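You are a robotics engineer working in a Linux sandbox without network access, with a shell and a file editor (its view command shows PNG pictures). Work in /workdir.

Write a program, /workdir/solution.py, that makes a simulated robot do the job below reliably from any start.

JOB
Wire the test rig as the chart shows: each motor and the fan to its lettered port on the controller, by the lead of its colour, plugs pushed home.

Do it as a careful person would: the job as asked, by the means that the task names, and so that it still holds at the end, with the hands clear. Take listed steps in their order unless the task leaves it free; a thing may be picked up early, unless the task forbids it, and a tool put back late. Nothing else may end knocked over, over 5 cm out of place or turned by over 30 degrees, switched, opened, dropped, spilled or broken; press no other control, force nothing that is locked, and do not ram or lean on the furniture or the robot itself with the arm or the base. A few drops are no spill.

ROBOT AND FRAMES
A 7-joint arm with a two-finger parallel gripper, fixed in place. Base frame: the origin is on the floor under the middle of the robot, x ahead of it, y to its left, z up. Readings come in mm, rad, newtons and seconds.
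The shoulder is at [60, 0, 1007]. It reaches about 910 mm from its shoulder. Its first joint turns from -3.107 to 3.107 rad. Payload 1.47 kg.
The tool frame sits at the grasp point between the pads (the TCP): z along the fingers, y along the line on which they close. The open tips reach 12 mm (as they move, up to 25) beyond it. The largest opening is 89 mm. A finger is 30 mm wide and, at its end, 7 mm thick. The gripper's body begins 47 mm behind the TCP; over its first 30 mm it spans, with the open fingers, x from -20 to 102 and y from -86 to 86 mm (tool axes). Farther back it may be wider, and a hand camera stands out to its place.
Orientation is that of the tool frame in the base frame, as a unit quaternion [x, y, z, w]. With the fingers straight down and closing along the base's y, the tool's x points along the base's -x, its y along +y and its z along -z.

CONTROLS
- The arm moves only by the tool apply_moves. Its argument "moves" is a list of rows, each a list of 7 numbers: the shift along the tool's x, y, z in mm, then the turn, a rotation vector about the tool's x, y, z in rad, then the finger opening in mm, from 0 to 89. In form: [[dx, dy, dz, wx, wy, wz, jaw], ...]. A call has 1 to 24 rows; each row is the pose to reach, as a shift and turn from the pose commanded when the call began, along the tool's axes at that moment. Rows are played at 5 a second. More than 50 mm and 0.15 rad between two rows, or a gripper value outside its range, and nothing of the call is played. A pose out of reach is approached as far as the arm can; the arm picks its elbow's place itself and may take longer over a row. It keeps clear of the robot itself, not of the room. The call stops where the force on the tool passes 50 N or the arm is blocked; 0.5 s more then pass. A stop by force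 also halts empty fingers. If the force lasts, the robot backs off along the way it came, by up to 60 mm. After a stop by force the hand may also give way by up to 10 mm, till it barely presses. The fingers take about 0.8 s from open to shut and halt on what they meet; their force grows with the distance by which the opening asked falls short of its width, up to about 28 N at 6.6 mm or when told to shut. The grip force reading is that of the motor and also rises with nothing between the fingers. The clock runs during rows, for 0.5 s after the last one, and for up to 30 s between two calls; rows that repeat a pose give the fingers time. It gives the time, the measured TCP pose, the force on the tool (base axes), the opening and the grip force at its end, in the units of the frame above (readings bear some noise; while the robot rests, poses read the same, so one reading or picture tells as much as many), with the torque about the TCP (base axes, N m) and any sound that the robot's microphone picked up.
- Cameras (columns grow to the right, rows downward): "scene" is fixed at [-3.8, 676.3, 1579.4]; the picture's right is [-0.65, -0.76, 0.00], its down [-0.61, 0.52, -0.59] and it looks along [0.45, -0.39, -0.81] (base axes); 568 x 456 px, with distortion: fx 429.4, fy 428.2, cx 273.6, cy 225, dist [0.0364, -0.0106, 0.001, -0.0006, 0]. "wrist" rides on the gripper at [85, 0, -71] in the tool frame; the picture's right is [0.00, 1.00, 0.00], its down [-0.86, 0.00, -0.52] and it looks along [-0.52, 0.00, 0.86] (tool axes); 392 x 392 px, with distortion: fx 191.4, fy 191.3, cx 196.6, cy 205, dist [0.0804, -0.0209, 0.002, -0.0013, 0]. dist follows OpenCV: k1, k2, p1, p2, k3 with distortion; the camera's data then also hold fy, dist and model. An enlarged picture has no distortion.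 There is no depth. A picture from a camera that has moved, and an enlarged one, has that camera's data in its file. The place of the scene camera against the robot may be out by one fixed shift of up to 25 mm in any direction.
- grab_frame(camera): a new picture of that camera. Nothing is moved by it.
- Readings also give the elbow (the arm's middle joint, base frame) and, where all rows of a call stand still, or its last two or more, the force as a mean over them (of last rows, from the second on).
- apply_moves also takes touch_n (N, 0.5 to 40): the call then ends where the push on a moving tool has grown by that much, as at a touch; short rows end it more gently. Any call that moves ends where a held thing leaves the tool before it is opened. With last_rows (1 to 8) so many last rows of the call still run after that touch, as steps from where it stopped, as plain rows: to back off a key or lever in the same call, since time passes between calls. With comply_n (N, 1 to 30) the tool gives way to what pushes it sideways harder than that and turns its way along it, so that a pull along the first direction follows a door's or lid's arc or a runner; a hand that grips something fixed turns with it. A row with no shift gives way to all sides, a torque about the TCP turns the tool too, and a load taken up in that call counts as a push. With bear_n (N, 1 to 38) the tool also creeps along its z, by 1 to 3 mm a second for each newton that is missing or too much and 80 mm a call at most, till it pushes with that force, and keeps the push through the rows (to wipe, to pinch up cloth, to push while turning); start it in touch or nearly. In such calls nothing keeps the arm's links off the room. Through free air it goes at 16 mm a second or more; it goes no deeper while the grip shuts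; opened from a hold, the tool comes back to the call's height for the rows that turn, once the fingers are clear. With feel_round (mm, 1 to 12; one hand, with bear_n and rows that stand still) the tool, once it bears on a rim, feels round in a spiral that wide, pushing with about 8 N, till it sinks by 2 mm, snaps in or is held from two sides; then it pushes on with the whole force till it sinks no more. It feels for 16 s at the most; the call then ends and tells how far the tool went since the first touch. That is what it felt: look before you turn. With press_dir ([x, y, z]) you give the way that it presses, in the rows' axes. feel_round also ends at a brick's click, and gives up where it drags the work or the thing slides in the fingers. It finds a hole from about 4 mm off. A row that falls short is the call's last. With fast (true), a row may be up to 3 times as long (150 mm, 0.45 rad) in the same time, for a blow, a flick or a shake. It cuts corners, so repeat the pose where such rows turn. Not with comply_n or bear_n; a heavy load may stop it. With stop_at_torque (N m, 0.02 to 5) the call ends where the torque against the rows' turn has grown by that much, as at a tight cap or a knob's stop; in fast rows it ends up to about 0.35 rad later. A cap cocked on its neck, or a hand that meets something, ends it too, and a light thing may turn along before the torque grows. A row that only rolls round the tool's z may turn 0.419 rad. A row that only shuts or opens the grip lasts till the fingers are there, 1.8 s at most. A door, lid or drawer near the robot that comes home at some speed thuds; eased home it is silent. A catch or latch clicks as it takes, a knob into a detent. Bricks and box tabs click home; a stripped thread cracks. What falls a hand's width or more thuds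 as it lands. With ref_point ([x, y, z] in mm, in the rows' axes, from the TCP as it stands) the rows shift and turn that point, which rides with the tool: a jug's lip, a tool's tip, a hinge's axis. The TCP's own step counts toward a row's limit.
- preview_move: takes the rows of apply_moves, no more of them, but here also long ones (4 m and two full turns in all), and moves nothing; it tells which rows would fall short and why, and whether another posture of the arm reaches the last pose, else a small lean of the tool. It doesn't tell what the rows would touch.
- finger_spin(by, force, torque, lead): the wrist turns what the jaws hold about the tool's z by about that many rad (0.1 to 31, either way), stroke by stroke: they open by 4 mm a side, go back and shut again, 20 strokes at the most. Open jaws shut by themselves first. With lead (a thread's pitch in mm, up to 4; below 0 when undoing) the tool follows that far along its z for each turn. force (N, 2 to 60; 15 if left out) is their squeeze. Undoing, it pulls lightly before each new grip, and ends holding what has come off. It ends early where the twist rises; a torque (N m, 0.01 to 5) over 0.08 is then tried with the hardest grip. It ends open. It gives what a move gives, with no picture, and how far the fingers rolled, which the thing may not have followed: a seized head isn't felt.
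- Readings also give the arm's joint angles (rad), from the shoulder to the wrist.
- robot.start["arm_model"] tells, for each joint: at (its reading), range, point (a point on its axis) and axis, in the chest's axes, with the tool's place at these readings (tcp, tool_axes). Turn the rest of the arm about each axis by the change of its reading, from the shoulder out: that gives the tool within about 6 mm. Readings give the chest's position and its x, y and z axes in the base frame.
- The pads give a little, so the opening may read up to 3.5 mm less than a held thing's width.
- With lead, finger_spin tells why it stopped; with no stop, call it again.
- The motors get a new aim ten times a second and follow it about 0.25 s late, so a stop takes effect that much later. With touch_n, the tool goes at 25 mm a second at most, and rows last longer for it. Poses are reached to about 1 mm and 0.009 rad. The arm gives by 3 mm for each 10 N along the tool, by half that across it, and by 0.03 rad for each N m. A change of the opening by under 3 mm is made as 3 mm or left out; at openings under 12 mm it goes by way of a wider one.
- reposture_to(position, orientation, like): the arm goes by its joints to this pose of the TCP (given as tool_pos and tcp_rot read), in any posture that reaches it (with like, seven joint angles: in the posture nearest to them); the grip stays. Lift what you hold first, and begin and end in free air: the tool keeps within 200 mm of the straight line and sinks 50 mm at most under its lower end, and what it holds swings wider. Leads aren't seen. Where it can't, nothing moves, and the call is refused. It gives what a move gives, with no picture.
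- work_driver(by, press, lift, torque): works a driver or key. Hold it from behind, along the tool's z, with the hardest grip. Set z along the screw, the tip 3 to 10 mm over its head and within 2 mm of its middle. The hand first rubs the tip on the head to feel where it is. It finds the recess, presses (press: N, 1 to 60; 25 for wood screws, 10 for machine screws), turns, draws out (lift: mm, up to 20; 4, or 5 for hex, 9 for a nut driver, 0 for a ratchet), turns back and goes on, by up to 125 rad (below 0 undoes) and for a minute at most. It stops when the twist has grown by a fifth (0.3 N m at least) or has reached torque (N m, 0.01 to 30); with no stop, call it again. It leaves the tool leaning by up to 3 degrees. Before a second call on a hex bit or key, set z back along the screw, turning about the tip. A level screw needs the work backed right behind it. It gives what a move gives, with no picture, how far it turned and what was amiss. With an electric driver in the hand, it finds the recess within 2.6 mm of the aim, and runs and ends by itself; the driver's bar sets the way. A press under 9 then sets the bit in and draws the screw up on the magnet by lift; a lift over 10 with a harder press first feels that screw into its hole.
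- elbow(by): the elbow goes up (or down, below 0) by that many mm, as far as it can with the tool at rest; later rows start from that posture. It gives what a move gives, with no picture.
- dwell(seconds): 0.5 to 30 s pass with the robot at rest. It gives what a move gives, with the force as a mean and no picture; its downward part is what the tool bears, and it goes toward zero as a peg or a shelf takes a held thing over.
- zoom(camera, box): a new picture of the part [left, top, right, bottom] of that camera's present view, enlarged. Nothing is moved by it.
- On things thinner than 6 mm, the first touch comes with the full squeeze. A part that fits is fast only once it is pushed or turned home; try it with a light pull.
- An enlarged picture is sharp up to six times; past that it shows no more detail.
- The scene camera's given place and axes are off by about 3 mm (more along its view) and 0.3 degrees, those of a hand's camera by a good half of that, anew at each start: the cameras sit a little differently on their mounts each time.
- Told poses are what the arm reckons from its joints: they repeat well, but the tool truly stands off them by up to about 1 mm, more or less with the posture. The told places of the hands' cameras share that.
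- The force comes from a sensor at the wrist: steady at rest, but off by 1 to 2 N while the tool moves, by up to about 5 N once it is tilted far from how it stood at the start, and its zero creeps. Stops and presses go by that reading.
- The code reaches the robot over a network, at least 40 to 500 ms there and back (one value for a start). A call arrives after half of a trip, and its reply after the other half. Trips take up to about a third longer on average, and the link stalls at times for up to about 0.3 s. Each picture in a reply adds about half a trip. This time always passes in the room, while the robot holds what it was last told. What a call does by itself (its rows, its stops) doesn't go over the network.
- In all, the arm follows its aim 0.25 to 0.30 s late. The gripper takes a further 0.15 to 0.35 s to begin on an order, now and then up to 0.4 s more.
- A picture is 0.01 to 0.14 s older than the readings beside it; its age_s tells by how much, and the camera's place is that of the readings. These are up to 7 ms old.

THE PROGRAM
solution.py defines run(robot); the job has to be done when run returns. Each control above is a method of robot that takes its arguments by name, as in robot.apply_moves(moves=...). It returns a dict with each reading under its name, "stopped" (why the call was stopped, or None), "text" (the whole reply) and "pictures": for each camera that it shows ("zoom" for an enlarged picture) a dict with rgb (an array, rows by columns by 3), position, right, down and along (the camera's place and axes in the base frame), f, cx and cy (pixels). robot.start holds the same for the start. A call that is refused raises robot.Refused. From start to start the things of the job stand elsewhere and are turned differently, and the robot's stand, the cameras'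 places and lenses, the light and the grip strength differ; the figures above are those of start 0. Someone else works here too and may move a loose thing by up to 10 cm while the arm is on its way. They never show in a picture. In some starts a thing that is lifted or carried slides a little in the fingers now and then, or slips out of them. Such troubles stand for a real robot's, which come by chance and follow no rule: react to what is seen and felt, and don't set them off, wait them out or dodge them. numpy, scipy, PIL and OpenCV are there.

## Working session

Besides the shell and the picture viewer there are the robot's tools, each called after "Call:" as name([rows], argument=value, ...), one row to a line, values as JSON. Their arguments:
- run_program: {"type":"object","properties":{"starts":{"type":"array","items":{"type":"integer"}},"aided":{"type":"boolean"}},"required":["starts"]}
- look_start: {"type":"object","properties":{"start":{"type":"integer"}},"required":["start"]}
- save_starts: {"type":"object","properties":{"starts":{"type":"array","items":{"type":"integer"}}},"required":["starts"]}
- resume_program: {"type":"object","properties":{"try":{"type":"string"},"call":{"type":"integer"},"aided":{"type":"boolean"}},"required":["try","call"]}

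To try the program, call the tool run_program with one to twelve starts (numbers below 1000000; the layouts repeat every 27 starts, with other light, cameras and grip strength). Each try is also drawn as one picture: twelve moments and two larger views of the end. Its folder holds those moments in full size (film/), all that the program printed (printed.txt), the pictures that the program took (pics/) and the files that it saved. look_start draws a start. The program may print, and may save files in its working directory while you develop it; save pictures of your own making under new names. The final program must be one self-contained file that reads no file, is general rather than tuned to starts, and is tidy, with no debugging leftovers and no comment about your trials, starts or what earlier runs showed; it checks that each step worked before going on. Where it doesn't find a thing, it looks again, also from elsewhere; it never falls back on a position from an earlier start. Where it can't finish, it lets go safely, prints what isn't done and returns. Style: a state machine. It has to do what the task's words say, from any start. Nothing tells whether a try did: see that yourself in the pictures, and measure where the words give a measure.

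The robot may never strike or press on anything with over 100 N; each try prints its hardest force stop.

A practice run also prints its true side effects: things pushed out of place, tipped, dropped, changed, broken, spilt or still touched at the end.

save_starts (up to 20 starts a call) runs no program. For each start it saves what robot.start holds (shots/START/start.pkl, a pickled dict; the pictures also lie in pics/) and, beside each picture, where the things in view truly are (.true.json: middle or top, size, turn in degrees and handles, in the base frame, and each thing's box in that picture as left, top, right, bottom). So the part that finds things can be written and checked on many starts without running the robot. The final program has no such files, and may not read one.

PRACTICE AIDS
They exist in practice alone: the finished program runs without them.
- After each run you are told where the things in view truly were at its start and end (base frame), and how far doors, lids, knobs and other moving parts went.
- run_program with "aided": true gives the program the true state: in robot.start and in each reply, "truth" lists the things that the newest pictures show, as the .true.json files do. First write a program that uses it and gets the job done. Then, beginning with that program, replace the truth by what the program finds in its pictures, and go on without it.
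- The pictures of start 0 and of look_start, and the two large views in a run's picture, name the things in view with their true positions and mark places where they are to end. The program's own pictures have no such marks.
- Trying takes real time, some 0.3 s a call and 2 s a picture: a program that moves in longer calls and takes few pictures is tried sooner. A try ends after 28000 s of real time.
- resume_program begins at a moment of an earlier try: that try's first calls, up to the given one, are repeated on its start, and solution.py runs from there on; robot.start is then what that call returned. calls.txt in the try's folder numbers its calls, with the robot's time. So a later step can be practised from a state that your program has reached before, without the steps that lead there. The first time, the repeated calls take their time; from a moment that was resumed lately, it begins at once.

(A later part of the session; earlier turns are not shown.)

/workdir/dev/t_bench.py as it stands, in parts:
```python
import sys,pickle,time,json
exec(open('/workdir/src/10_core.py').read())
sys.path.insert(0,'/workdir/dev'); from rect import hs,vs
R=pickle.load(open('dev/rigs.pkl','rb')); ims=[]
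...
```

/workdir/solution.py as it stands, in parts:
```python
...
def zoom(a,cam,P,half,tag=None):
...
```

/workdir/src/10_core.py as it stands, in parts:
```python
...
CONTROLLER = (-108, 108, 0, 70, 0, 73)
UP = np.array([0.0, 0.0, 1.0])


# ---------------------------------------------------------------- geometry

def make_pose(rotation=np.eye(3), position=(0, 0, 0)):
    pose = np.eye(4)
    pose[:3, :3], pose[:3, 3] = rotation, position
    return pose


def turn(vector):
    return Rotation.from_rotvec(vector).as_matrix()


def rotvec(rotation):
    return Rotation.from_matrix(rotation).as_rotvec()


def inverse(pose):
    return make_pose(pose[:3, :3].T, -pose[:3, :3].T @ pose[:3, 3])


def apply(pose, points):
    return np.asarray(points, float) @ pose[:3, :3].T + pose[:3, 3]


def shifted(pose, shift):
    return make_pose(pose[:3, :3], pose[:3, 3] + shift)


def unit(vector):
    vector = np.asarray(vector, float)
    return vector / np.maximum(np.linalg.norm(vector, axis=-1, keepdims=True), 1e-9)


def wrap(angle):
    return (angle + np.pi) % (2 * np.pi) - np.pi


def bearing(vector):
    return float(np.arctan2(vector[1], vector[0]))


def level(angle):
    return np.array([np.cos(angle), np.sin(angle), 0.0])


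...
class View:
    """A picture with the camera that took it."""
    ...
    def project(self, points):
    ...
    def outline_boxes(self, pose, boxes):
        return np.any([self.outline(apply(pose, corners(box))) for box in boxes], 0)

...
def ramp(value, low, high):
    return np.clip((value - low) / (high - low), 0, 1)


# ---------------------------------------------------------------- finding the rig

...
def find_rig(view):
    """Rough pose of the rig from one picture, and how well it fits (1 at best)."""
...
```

View /workdir/v/a.png

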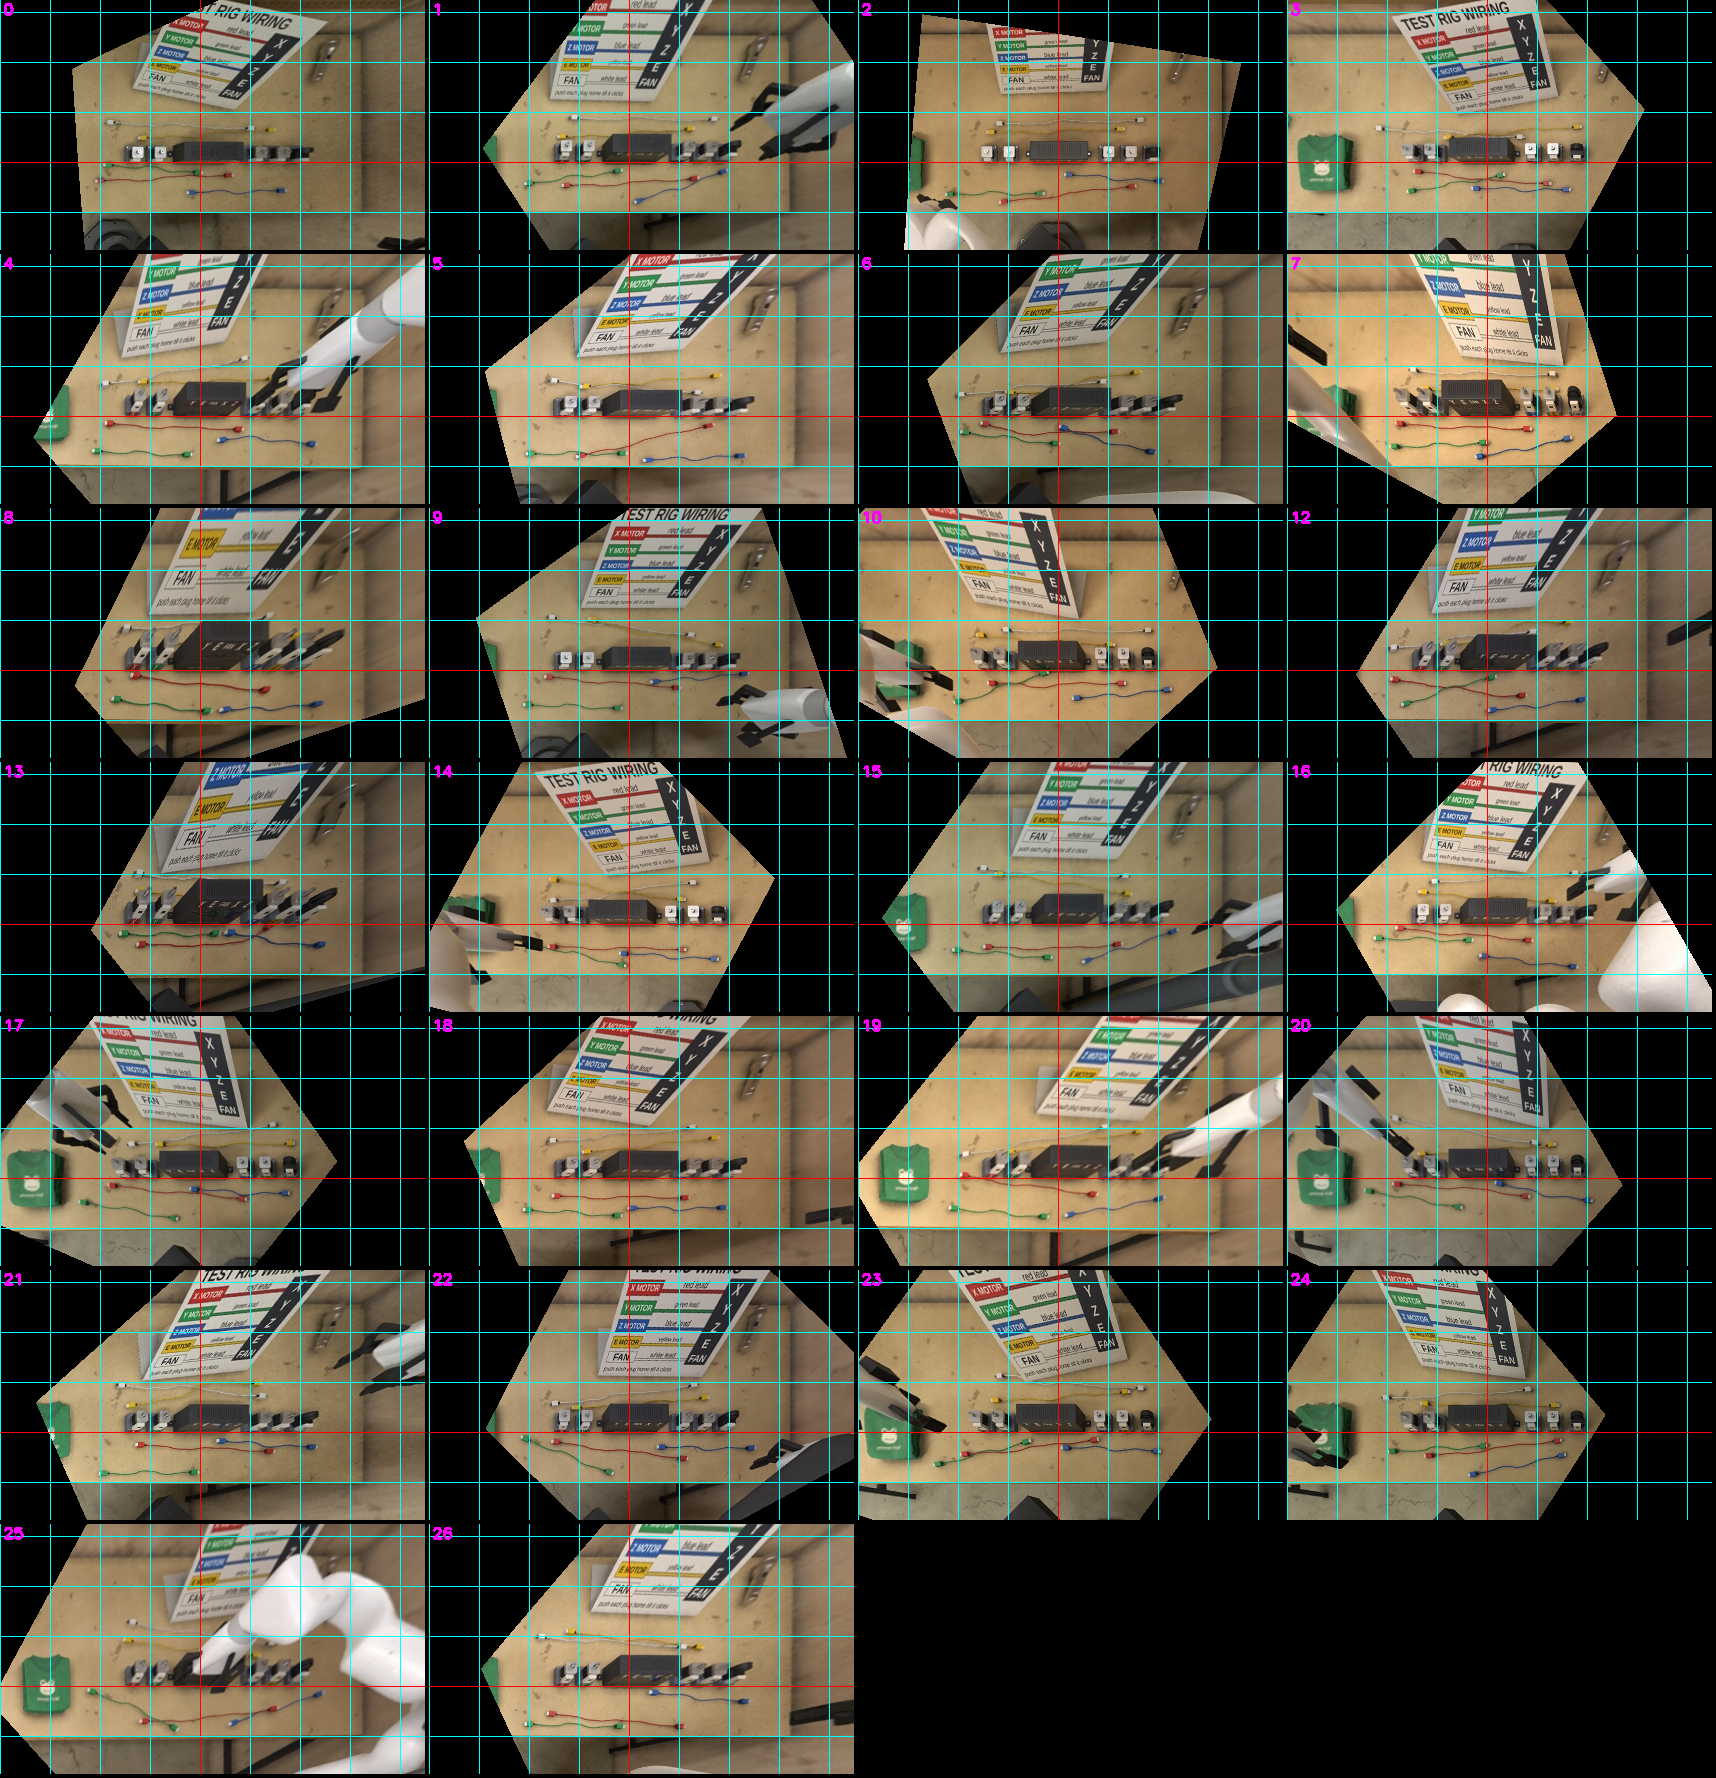

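```bash
cd /workdir; python3 - <<'E'
import pickle,numpy as np
from scipy.spatial.transform import Rotation as Rot
for i in range(0,27):
    d=pickle.load(open(f'shots/{i}/start.pkl','rb')); w=d['pictures']['wrist']; R=Rot.from_quat(d['tcp_rot']).as_matrix()
    m=d['arm_model']
    print(i,d['chest position'],np.round(m['point'][1],1),np.round(d['tool_pos']),np.round(R.T@(w['position']-np.array(d['tool_pos'])),1),np.round(R.T@w['along'],3),round(w['f']),round(w['cx']),round(w['cy']),w['rgb'].shape,np.round(d['joint angles'],1))
print(d.keys()); print(m); print(d['text'])
E
cat runs/007_start7/printed.txt | head -30
```

```text
0 [0.0, 0.0, 1007.1] [60.  0.  0.] [ 450.  -16. 1114.] [ 84.4   0.5 -71.2] [-0.517  0.     0.856] 191 197 205 (392, 392, 3) [-1.6 -0.8  1.   1.9  0.6  1.8  2.5]
1 [-0.1, -0.1, 1007.0] [60.  0.  0.] [ 438.  185. 1104.] [ 85.9   0.7 -70.9] [-0.518 -0.001  0.856] 191 197 205 (392, 392, 3) [ 1.3 -0.3 -0.7  1.8 -0.2  1.5 -2.5]
2 [-0.0, -0.1, 1006.8] [60.  0.  0.] [  22.  424. 1052.] [ 84.5   0.9 -71. ] [-0.517 -0.     0.856] 191 197 205 (392, 392, 3) [ 1.6 -0.2  0.   2.   0.   1.3 -1.5]
3 [-0.0, 0.1, 1007.0] [60.  0.  0.] [ 116.  498. 1103.] [ 84.3   0.2 -71.1] [-0.517 -0.001  0.856] 191 197 205 (392, 392, 3) [ 1.5  0.1  0.   1.5 -0.   1.5 -1.7]
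4 [-0.1, 0.1, 1007.2] [60.  0.  0.] [ 382.   52. 1093.] [ 85.4  -0.5 -71.2] [-0.517 -0.001  0.856] 191 197 205 (392, 392, 3) [ 1.4 -0.9 -0.8  2.1 -0.6  1.7 -2.4]
5 [-0.0, 0.0, 1007.0] [60.  0.  0.] [ 356.  -52. 1091.] [ 84.5  -0.5 -71.2] [-0.517  0.001  0.856] 191 197 205 (392, 392, 3) [ 1.2 -1.1 -0.7  2.2 -0.6  1.8 -2.5]
6 [-0.0, -0.2, 1007.1] [60.  0.  0.] [ -48. -508. 1085.] [ 84.    0.1 -71.3] [-0.519 -0.     0.855] 191 197 205 (392, 392, 3) [-1.8  0.1 -0.   1.5  0.   1.5  1.4]
7 [0.0, -0.1, 1007.0] [60.  0.  0.] [ 392.  -17. 1046.] [ 85.    0.7 -71.1] [-0.516  0.001  0.857] 191 197 205 (392, 392, 3) [ 1.4 -1.1 -0.9  2.2 -0.8  1.8 -2.4]
8 [-0.0, -0.0, 1007.0] [60.  0.  0.] [ 281.  410. 1059.] [ 85.5  -1.2 -71.4] [-0.517 -0.002  0.856] 191 197 205 (392, 392, 3) [ 1.1 -0.   0.   1.8  0.   1.4 -2.1]
9 [-0.1, -0.1, 1007.0] [60.  0.  0.] [ 393.   61. 1044.] [ 86.5  -0.3 -71.5] [-0.516  0.001  0.857] 191 197 205 (392, 392, 3) [ 1.4 -0.9 -0.8  2.2 -0.6  1.6 -2.3]
10 [-0.1, -0.1, 1006.7] [60.  0.  0.] [ 426.  100. 1032.] [ 85.8  -0.3 -71.1] [-0.517 -0.     0.856] 191 197 205 (392, 392, 3) [ 1.5 -0.7 -0.9  2.2 -0.6  1.5 -2.4]
11 [0.0, -0.1, 1007.0] [60.  0.  0.] [ 163.  496. 1024.] [ 84.9   0.7 -71.5] [-0.519 -0.001  0.855] 191 197 205 (392, 392, 3) [ 1.4  0.1  0.   1.8  0.   1.3 -1.8]
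12 [-0.0, -0.1, 1006.8] [60.  0.  0.] [ 460. -272. 1030.] [ 85.   -0.7 -71.2] [-0.516 -0.001  0.856] 191 197 205 (392, 392, 3) [-0.6  0.  -0.   1.8  0.   1.3  2.5]
13 [-0.1, -0.0, 1007.1] [60.  0.  0.] [ 421.  328. 1040.] [ 84.9   1.2 -71.1] [-0.517 -0.002  0.856] 191 197 205 (392, 392, 3) [ 0.7  0.   0.   1.8  0.   1.3 -2.4]
14 [0.0, 0.0, 1007.1] [60.  0.  0.] [ 424.   79. 1041.] [ 85.6  -0.9 -71.3] [-0.517  0.     0.856] 191 197 205 (392, 392, 3) [ 1.5 -0.8 -0.9  2.2 -0.6  1.5 -2.4]
15 [0.1, 0.0, 1007.1] [60.  0.  0.] [ 392.   15. 1052.] [ 84.3   0.4 -71.2] [-0.518 -0.     0.855] 191 197 205 (392, 392, 3) [ 1.3 -0.9 -0.8  2.2 -0.6  1.6 -2.5]
16 [-0.1, 0.1, 1007.1] [60.  0.  0.] [ 398. -237. 1111.] [ 85.2  -0.8 -71. ] [-0.519  0.     0.855] 191 197 205 (392, 392, 3) [-0.7 -0.2  0.1  1.9  0.   1.5  2.5]
17 [-0.0, -0.1, 1007.0] [60.  0.  0.] [ 284. -331. 1060.] [ 84.8  -1.1 -71.5] [-0.519  0.001  0.855] 191 197 205 (392, 392, 3) [-0.9 -0.3 -0.   2.1 -0.   1.4  2.2]
18 [-0.1, -0.1, 1006.9] [60.  0.  0.] [ 362. -348. 1065.] [ 84.1   0.9 -71.2] [-0.518 -0.001  0.855] 191 197 205 (392, 392, 3) [-0.8 -0.1 -0.   1.8  0.   1.4  2.3]
19 [-0.0, -0.0, 1007.0] [60.  0.  0.] [ 393.   34. 1086.] [ 84.5   0.7 -71.2] [-0.518 -0.     0.856] 191 197 205 (392, 392, 3) [ 1.4 -0.9 -0.8  2.1 -0.6  1.7 -2.4]
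20 [0.1, 0.1, 1006.9] [60.  0.  0.] [ 384.  317. 1065.] [ 86.2   0.2 -71. ] [-0.518 -0.001  0.855] 191 197 205 (392, 392, 3) [ 0.8 -0.1  0.   1.9  0.   1.4 -2.4]
21 [-0.1, -0.1, 1007.2] [60.  0.  0.] [ 450.  249. 1092.] [ 85.8  -0.9 -71.2] [-0.517  0.001  0.856] 191 197 205 (392, 392, 3) [ 0.6 -0.1  0.   1.7  0.   1.4 -2.6]
22 [0.1, -0.1, 1007.0] [60.  0.  0.] [4.10e+02 1.00e+00 1.06e+03] [ 85.7  -0.5 -71.1] [-0.517  0.     0.856] 191 197 205 (392, 392, 3) [ 1.3 -0.9 -0.9  2.1 -0.6  1.6 -2.5]
23 [-0.2, -0.1, 1007.1] [60.  0.  0.] [ 239.  358. 1037.] [ 84.7   0.8 -71.5] [-0.517 -0.     0.856] 191 197 205 (392, 392, 3) [ 1.1 -0.3 -0.   2.1 -0.   1.3 -2. ]
24 [-0.0, 0.0, 1007.0] [60.  0.  0.] [ 183.  350. 1068.] [ 85.5  -0.7 -71.5] [-0.517 -0.001  0.856] 191 197 205 (392, 392, 3) [ 1.2 -0.4  0.   2.1  0.   1.4 -1.9]
25 [-0.0, 0.0, 1007.1] [60.  0.  0.] [ 404.  225. 1036.] [ 86.2   0.3 -71. ] [-0.518 -0.002  0.855] 191 197 205 (392, 392, 3) [ 0.9 -0.2 -0.3  2.1 -0.1  1.3 -2.5]
26 [-0.1, 0.1, 1006.9] [60.  0.  0.] [ 273. -284. 1047.] [ 84.   -0.9 -71.6] [-0.517  0.002  0.856] 191 197 205 (392, 392, 3) [-0.9 -0.4 -0.   2.2 -0.   1.3  2.2]
dict_keys(['stopped', 'text', 'time', 'tool_pos', 'tcp_rot', 'ft_force', 'moment', 'gripper_width', 'gripper_force', 'joint angles', 'elbow', 'chest position', 'chest axes', 'pictures', 'arm_model'])
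{'at': [-0.92206, -0.42132, -0.00489, 2.21954, -0.00192, 1.3439, 2.21552], 'range': [[-3.05433, 3.05433], [-2.02458, 2.05949], [-3.05433, 3.05433], [-0.05236, 3.15905], [-3.05433, 3.05433], [-1.65806, 3.10669], [-3.05433, 3.05433]], 'point': [[60.0, 0.0, 0.0], [60.0, 0.0, 0.0], [-12.4, 95.5, 267.4], [16.3, 57.2, 288.8], [227.3, -223.6, 287.1], [227.3, -223.6, 287.1], [272.9, -284.3, 190.1]], 'axis': [[0.0, 0.0, 1.0], [0.7968, 0.6042, 0.0], [-0.2471, 0.3259, 0.9125], [0.7995, 0.6007, 0.002], [0.5856, -0.7786, -0.2255], [0.7992, 0.601, 0.0001], [-0.0002, 0.0005, -1.0]], 'slides': [False, False, False, False, False, False, False], 'tcp': [272.9, -284.2, 40.3], 'tool_axes': [[-1.0, -0.0001, 0.0002], [-0.0001, 1.0, 0.0005], [-0.0002, 0.0005, -1.0]]}
time: 0.0
tool_pos: [273.0, -284.0, 1047.2]
tcp_rot: [0.0, 1.0, 0.0, 0.0]
ft_force: [0.0, 0.0, 0.0]
moment: [0.0, 0.0, 0.0]
gripper_width: 88.8
gripper_force: 0.0
joint angles: [-0.922, -0.421, -0.005, 2.22, -0.002, 1.344, 2.215]
elbow: [16.0, 57.1, 1296.0]
chest position: [-0.1, 0.1, 1006.9]
chest axes: [[1.0, 0.0004, 0.0], [-0.0004, 1.0, 0.0], [0.0, 0.0, 1.0]]
rp [0.429, 0.04, -0.175, 2.33, 0.391, 0.728, -1.548] 2.1
go [486.4 152.7 867.8] err [-0.36 -0.32  0.29] [ 0.0007 -0.003  -0.0008] F [0.7, -0.4, 0.1] w 28.4 None t 3.8 []
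   >> ['mean force: [0.78, -0.47, -0.04]']
go [486.4 152.7 777.8] err [ 0.34 -0.32  0.39] [ 0.0021 -0.0016 -0.0006] F [1.0, -0.6, 0.2] w 28.4 None t 5.0 []
go [486.4 152.7 768.3] err [-0.26 -0.22 -0.31] [ 0.0019 -0.0018  0.0008] F [0.8, -0.5, 0.0] w 28.4 None t 5.9 []
go [486.4 152.7 768.3] err [-0.16 -0.32 -0.11] [ 0.0019 -0.0046  0.0004] F [0.8, -0.3, -0.1] w 18.2 None t 7.4 []
   >> ['mean force: [0.78, -0.44, -0.04]']
go [486.4 152.7 768.3] err [-0.16 -0.32 -0.11] [ 0.0019 -0.0046  0.0004] F [0.9, -0.4, 0.0] w 18.2 None t 8.3 []
   >> ['mean force: [0.8, -0.43, -0.01]']
rel [ 6.10361586e+00 -2.46830972e-14  2.47286270e+01]
go [486.4 152.7 828.3] err [ 0.14 -0.12  0.09] [ 0.0007 -0.003  -0.0008] F [0.6, -0.3, -0.1] w 18.2 None t 9.9 []
{'name': 'red plug', 'centre': [489.0, 165.0, 806.0], 'size': [18.0, 12.0, 42.0], 'yaw': -3.0, 'tilt': 90, 'foot_top_z': [800.0, 812.0]}
go [415.3  90.  830.3] err [-0.    0.15 -0.01] [-0.0037  0.0012 -0.0025] F [0.4, 0.4, -0.4] w 18.2 None t 13.5 []
{'name': 'red plug', 'centre': [429.0, 90.0, 808.0], 'size': [18.0, 12.0, 42.0], 'yaw': -90.0, 'tilt': 90, 'foot_top_z': [802.0, 814.0]}
go [415.3  90.  800.3] err [-0.1  -0.25 -0.31] [-0.004   0.0032 -0.0005] F [0.4, 0.2, -0.6] w 18.2 None t 15.2 []
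{'name': 'red plug', 'centre': [429.0, 90.0, 778.0], 'size': [18.0, 12.0, 42.0], 'yaw': -90.0, 'tilt': 90, 'foot_top_z': [772.0, 784.0]}
go [481.3  90.  800.3] err [ 0.6  -0.65 -0.11] [-0.0037  0.0012 -0.0025] F [0.4, 0.2, -0.5] w 18.2 None t 17.1 []
{'name': 'red plug', 'centre': [495.0, 90.0, 778.0], 'size': [18.0, 12.0, 42.0], 'yaw': -90.0, 'tilt': 90, 'foot_top_z': [772.0, 784.0]}
go [481.3  90.  797.3] err [-0.   -0.35 -0.41] [-0.004   0.0032 -0.0005] F [0.7, 0.2, -0.5] w 18.2 None t 18.7 []
go [497.3  90.  797.3] err [-11.9   -0.25  -0.71] [-0.004   0.0032 -0.0005] F [-0.6, 0.0, -0.1] w 18.2 stopped in row 5: the force on the tool changed by as much as was asked; the commanded pose now lies on the row's line, as far along as the tool got t 20.3 []
   >> ["stopped in row 5: the force on the tool changed by as much as was asked; the commanded pose now lies on the row's line, as far along as the tool got"]
##### 0 -3 depth [ 0.1 -0.2 -3.7] [-0.6, 0.0, -0.1]
go [481.3  90.  797.3] err [-0.2   0.05  0.39] [ 0.0042 -0.003  -0.0015] F [0.5, 0.1, -0.5] w 18.2 None t 21.3 []
go [481.3  90.  798.3] err [-0.2   0.05  0.39] [ 0.0042 -0.003  -0.0015] F [0.7, 0.1, -0.5] w 18.2 None t 22.2 []
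go [497.3  90.  798.3] err [-12.    -0.35   0.29] [ 0.0025 -0.0011 -0.0037] F [0.1, 0.2, -0.7] w 18.2 stopped in row 5: the force on the tool changed by as much as was asked; the commanded pose now lies on the row's line, as far along as the tool got t 23.8 []
   >> ["stopped in row 5: the force on the tool changed by as much as was asked; the commanded pose now lies on the row's line, as far along as the tool got"]
##### 0 -2 depth [-0.  -0.3 -1.7] [0.1, 0.2, -0.7]
go [481.3  90.  798.3] err [-0.4   0.15  0.29] [ 0.0015 -0.0011  0.0042] F [0.8, 0.1, -0.6] w 18.2 None t 24.7 []
go [481.3  90.  799.3] err [-0.1   0.35  0.29] [ 0.0015 -0.0011  0.0042] F [0.2, 0.3, -0.6] w 18.2 None t 25.6 []
go [497.3  90.  799.3] err [-11.8    0.55  -0.71] [0.0012 0.0032 0.0062] F [-0.3, 0.2, -0.3] w 18.2 stopped in row 5: the force on the tool changed by as much as was asked; the commanded pose now lies on the row's line, as far along as the tool got t 27.5 []
```

```bash
cd /workdir; cat > src/40_arm.py <<'E'


# ---------------------------------------------------------------- the arm

class Setback(Exception):
    """A step did not work; the hand has to be brought to safety before going on."""


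def tool_rotation(heading, pitch=0.0, roll=0.0):
    """Fingers down with the camera toward the heading, then tipped forward and rolled."""
    ahead = level(heading)
    upright = np.column_stack([ahead, np.cross(-UP, ahead), -UP])
    return turn(ahead * roll) @ upright @ turn([0, pitch, 0])


def leaning_rotation(heading, lean):
    """Fingers down with the camera toward the heading, then tipped along a level vector."""
    return turn(np.cross(-UP, lean)) @ tool_rotation(heading)


def heading_and_lean(rotation):
    axis = np.cross(-UP, rotation[:, 2])
    angle = np.arctan2(np.linalg.norm(axis), -rotation[2, 2])
    swing = unit(axis) * angle
    return bearing(turn(-swing) @ rotation[:, 0]), np.cross(swing, -UP)


def finger_boxes(opening):
    """The fingers and their links in tool axes."""
    half = opening / 2
    tip = TIP - 12.5 * ramp(opening, 30, 89) ** 2
    boxes = []
    for inner, outer, length, top, bottom in ((0, 7, 16, -14, 0), (5, 14, 8, -20, -7.5), (0, 18, 14, -46, -38)):
        for side in (-1, 1):
            span = sorted((side * (half + inner), side * (half + outer)))
            boxes.append((-length, length, *span, top, tip + bottom))
    return boxes


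class Arm:
    """The robot's controls, with the commanded tool pose kept in step."""

    def __init__(self, robot):
        self.robot = robot
        self.shoulder = np.add(robot.start["chest position"], robot.start["arm_model"]["point"][1])
        self.note(robot.start)
        self.pose = self.measured
        self.jaw = WIDE_OPEN
        self.lens = View(robot.start["pictures"]["wrist"])
        self.mounts = [inverse(self.measured) @ self.lens.pose]

    def note(self, reply):
        self.reply = reply
        self.measured = make_pose(Rotation.from_quat(reply["tcp_rot"]).as_matrix(), reply["tool_pos"])
        self.force = np.array(reply["ft_force"], float)
        self.width = reply["gripper_width"]
        return reply

    @property
    def mount(self):
        """Pose of the wrist camera in tool axes, as a mean over all readings."""
        mean = np.mean(self.mounts, 0)
        return make_pose(Rotation.from_matrix(mean[:3, :3]).as_matrix(), mean[:3, 3])

    def azimuth(self, point):
        return bearing(point - self.shoulder)

    def strain(self, pose):
        """Shoulder-to-wrist distance at a tool pose, and the turn of the last joint."""
        along = pose[:3, 2]
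        back = self.shoulder - (pose[:3, 3] - WRIST_LENGTH * along)
        across = back - (back @ along) * along
        stretch = np.hypot(back @ along, np.linalg.norm(across) - WRIST_OFFSET)
        return stretch, np.arctan2(across @ pose[:3, 1], -across @ pose[:3, 0])

    def reaches(self, pose, spare=0.0):
        stretch, twist = self.strain(pose)
        return MIN_STRETCH + spare < stretch < MAX_STRETCH - spare and abs(twist) < MAX_TWIST

    def between(self, start, end, step):
        """Poses on the way to the end; the hand never turns through the last joint's stop."""
        states = []
        for pose in (start, end):
            heading, lean = heading_and_lean(pose[:3, :3])
            azimuth = self.azimuth(pose[:3, 3])
            states.append(np.r_[pose[:3, 3], lean, azimuth + wrap(heading - azimuth)])
        change = states[1] - states[0]
        if np.linalg.norm(rotvec(start[:3, :3].T @ end[:3, :3])) < 0.3:
            change[6] = wrap(change[6])
        swing = np.linalg.norm(change[3:6]) + abs(change[6])
        count = int(np.ceil(max(np.linalg.norm(change[:3]) / step, swing / 0.12, 1)))
        steps = [states[0] + change * (index + 1) / count for index in range(count)]
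        return [make_pose(leaning_rotation(state[6], state[3:6]), state[:3]) for state in steps]

    def rows(self, poses):
        steps = [inverse(self.pose) @ pose for pose in poses]
        return [[*map(float, step[:3, 3]), *map(float, rotvec(step[:3, :3])), float(self.jaw)] for step in steps]

    def move(self, *waypoints, step=45.0, jaw=None, touch=None):
        """Go through the waypoints. With touch, tells whether something was met on the way."""
        if jaw is not None:
            self.jaw = jaw
        poses = [self.pose]
        for waypoint in waypoints:
            poses += self.between(poses[-1], waypoint, step)
        poses = poses[1:] or [self.pose]
        options = {} if touch is None else {"touch_n": touch}
        for first in range(0, len(poses), 24):
            batch = poses[first:first + 24]
            reply = self.note(self.robot.apply_moves(moves=self.rows(batch), **options))
            if reply["stopped"] or "out of reach" in reply["text"]:
                self.pose = self.measured
                if touch is not None and "as much as was asked" in reply["text"]:
                    return True
                raise Setback(reply["stopped"] or "a pose was out of reach")
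            self.pose = batch[-1]
        return False

    def shift(self, vector, **options):
        return self.move(shifted(self.pose, vector), **options)

    def reposture(self, pose):
        """Go by the joints to the pose, with the elbow up."""
        like = [self.azimuth(pose[:3, 3]), 0.0, 0.0, 1.8, 0.0, 1.3, -float(self.strain(pose)[1])]
        self.note(self.robot.reposture_to(
            position=pose[:3, 3].tolist(), like=like,
            orientation=Rotation.from_matrix(pose[:3, :3]).as_quat().tolist()))
        self.pose = pose

    def picture(self, reply, name):
        view = View(self.note(reply)["pictures"][name])
        self.mounts.append(inverse(self.measured) @ view.pose)
        self.lens.pose = view.pose
        tool = view.pose @ inverse(self.mount)
        padded = [np.add(box, (-3, 3, -2, 3, 0, 3)) for box in finger_boxes(self.width)]
        view.hidden = view.outline_boxes(tool, padded + [(-30, 36, -70, 70, -80, -38)])
        return view

    def glance(self):
        """The wrist camera's whole picture."""
        return self.picture(self.robot.grab_frame(camera="wrist"), "wrist")

    def look(self, point, half):
        """An enlarged wrist picture that spans half mm to each side of the point."""
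        self.lens.pose = self.pose @ self.mount
        size = np.array(self.lens.shape[::-1])
        span = self.lens.focal[0] * half / np.linalg.norm(point - self.lens.origin)
        span = int(np.clip(span, size.min() / 12, size.min() / 2))
        column, row = np.clip(self.lens.project(point), span, size - span).astype(int).tolist()
        box = [column - span, row - span, column + span, row + span]
        return self.picture(self.robot.zoom(camera="wrist", box=box), "zoom")

    def viewpoint(self, point, eye, half):
        """The easiest tool pose that shows the point's surroundings from (near) the eye."""
        mount = self.mount
        now = heading_and_lean(self.pose[:3, :3])[0]
        azimuth = self.azimuth(point)
        options = []
        for pull in (0, 40, 80, 120, 160, 200, 260, -40, -80, -120):
            origin = eye - pull * level(azimuth)
            spread = np.arctan(half / np.linalg.norm(point - origin))
            for turned, pitch, roll in itertools.product(range(-150, 151, 30), range(-16, 41, 8), (0, -12, 12)):
                rotation = tool_rotation(azimuth + np.radians(turned), np.radians(pitch), np.radians(roll))
                pose = make_pose(rotation, origin - rotation @ mount[:3, 3])
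                right, down, along = (point - origin) @ rotation @ mount[:3, :3]
                row, column = np.arctan2(down, along), np.arctan2(right, along)
                if -0.8 + spread < row < 0.08 - spread and abs(column) < 0.75 - spread and self.reaches(pose, 25):
                    swing = abs(wrap(now - azimuth) - np.radians(turned))
                    options.append((0.3 * abs(pitch) + abs(roll) + 0.05 * abs(turned) + 6 * swing, pose))
            if options:
                return min(options, key=lambda option: option[0])[1]
        raise Setback("no place to look from")
E
python3 - <<'E'
s=open('/workdir/src/10_core.py').read()
s=s.replace("UP = np.array([0.0, 0.0, 1.0])\n","""UP = np.array([0.0, 0.0, 1.0])

TIP = 24.5
WIDE_OPEN = 89.0
WRIST_LENGTH, WRIST_OFFSET = 247.0, 76.0
MIN_STRETCH, MAX_STRETCH, MAX_TWIST = 165.0, 640.0, 2.9
""")
a=s.index("# ---------------------------------------------------------------- finding the rig")
open('/workdir/src/20_rig.py','w').write("\n\n"+s[a:])
open('/workdir/src/10_core.py','w').write(s[:a].rstrip()+"\n")
E
cat > dev/build.sh <<'E'
#!/bin/bash
cd /workdir; cat src/*.py > solution.py
for f in "$@"; do echo >> solution.py; cat $f >> solution.py; done
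python3 -c "import ast;ast.parse(open('/workdir/solution.py').read())"
E
chmod +x dev/build.sh
cat > dev/lib.py <<'E'
import glob,sys,pickle,json,time,os
for _f in sorted(glob.glob('/workdir/src/*.py')): exec(compile(open(_f).read(),_f,'exec'))
sys.path.insert(0,'/workdir/dev')
def hs(ims):
    h=max(i.shape[0] for i in ims); return np.hstack([np.pad(i,((0,h-i.shape[0]),(0,4),(0,0))) for i in ims])
def vs(ims):
    w=max(i.shape[1] for i in ims); return np.vstack([np.pad(i,((0,4),(0,w-i.shape[1]),(0,0))) for i in ims])
def grid(ims,n): return vs([hs(ims[i:i+n]) for i in range(0,len(ims),n)])
def bgr(rgb): return np.ascontiguousarray(np.clip(rgb,0,255).astype(np.uint8)[...,::-1])
def LV(p):
    c=json.load(open(p[:-4]+'.json')); c['rgb']=cv2.imread(p)[...,::-1].copy(); return View(c)
def L(p): return pickle.load(open(p,'rb'))
def LD(d):
    v=View.__new__(View); v.__dict__.update(d); v.rgb=v.rgb.astype(np.float32); return v
def txt(im,s,p=(3,14),c=(255,0,255)): cv2.putText(im,str(s),p,0,.45,c,1); return im
E
cat > dev/rt.py <<'E'
import pickle
def dump(view):
    d=dict(view.__dict__); d['rgb']=d['rgb'].astype(np.uint8); return d
def save(name,obj): pickle.dump(obj,open(name+'.pkl','wb'))
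def J(a,tag=''): print(tag,'t',a.reply['time'],'q',a.reply['joint angles'],'strain',np.round(a.strain(a.pose),2),'err',np.round(a.measured[:3,3]-a.pose[:3,3],1))
E
cat > dev/e6.py <<'E'
def find_rig2(view):
    return find_rig(view)
def run(robot):
    a=Arm(robot)
    rig,score=find_rig(View(robot.start['pictures']['scene'])); print(rig,score)
    out={'rig':rig}
    c=apply(rig,[40,20,0])
    p=a.viewpoint(c,c+[0,0,520],200); a.reposture(p); J(a)
    out['top']=dump(a.glance())
    for i,(x,y) in enumerate([(-340,-90),(20,-90),(380,-90),(380,170),(20,170),(-340,170)]):
        c=apply(rig,[x,y,0]); eye=apply(rig,[x,y*.6,400])
        a.move(a.viewpoint(c,eye,185)); J(a,(x,y)); out['tile%d'%i]=dump(a.look(c,185))
    for i,x in enumerate((-233,0,233,340)):
        c=apply(rig,[x,0,35]); eye=apply(rig,[x,-170,230])
        a.move(a.viewpoint(c,eye,115)); J(a,x); out['face%d'%i]=dump(a.look(c,115))
    save('out',out)
E
dev/build.sh dev/rt.py dev/e6.py
```

```text
(no output)
```

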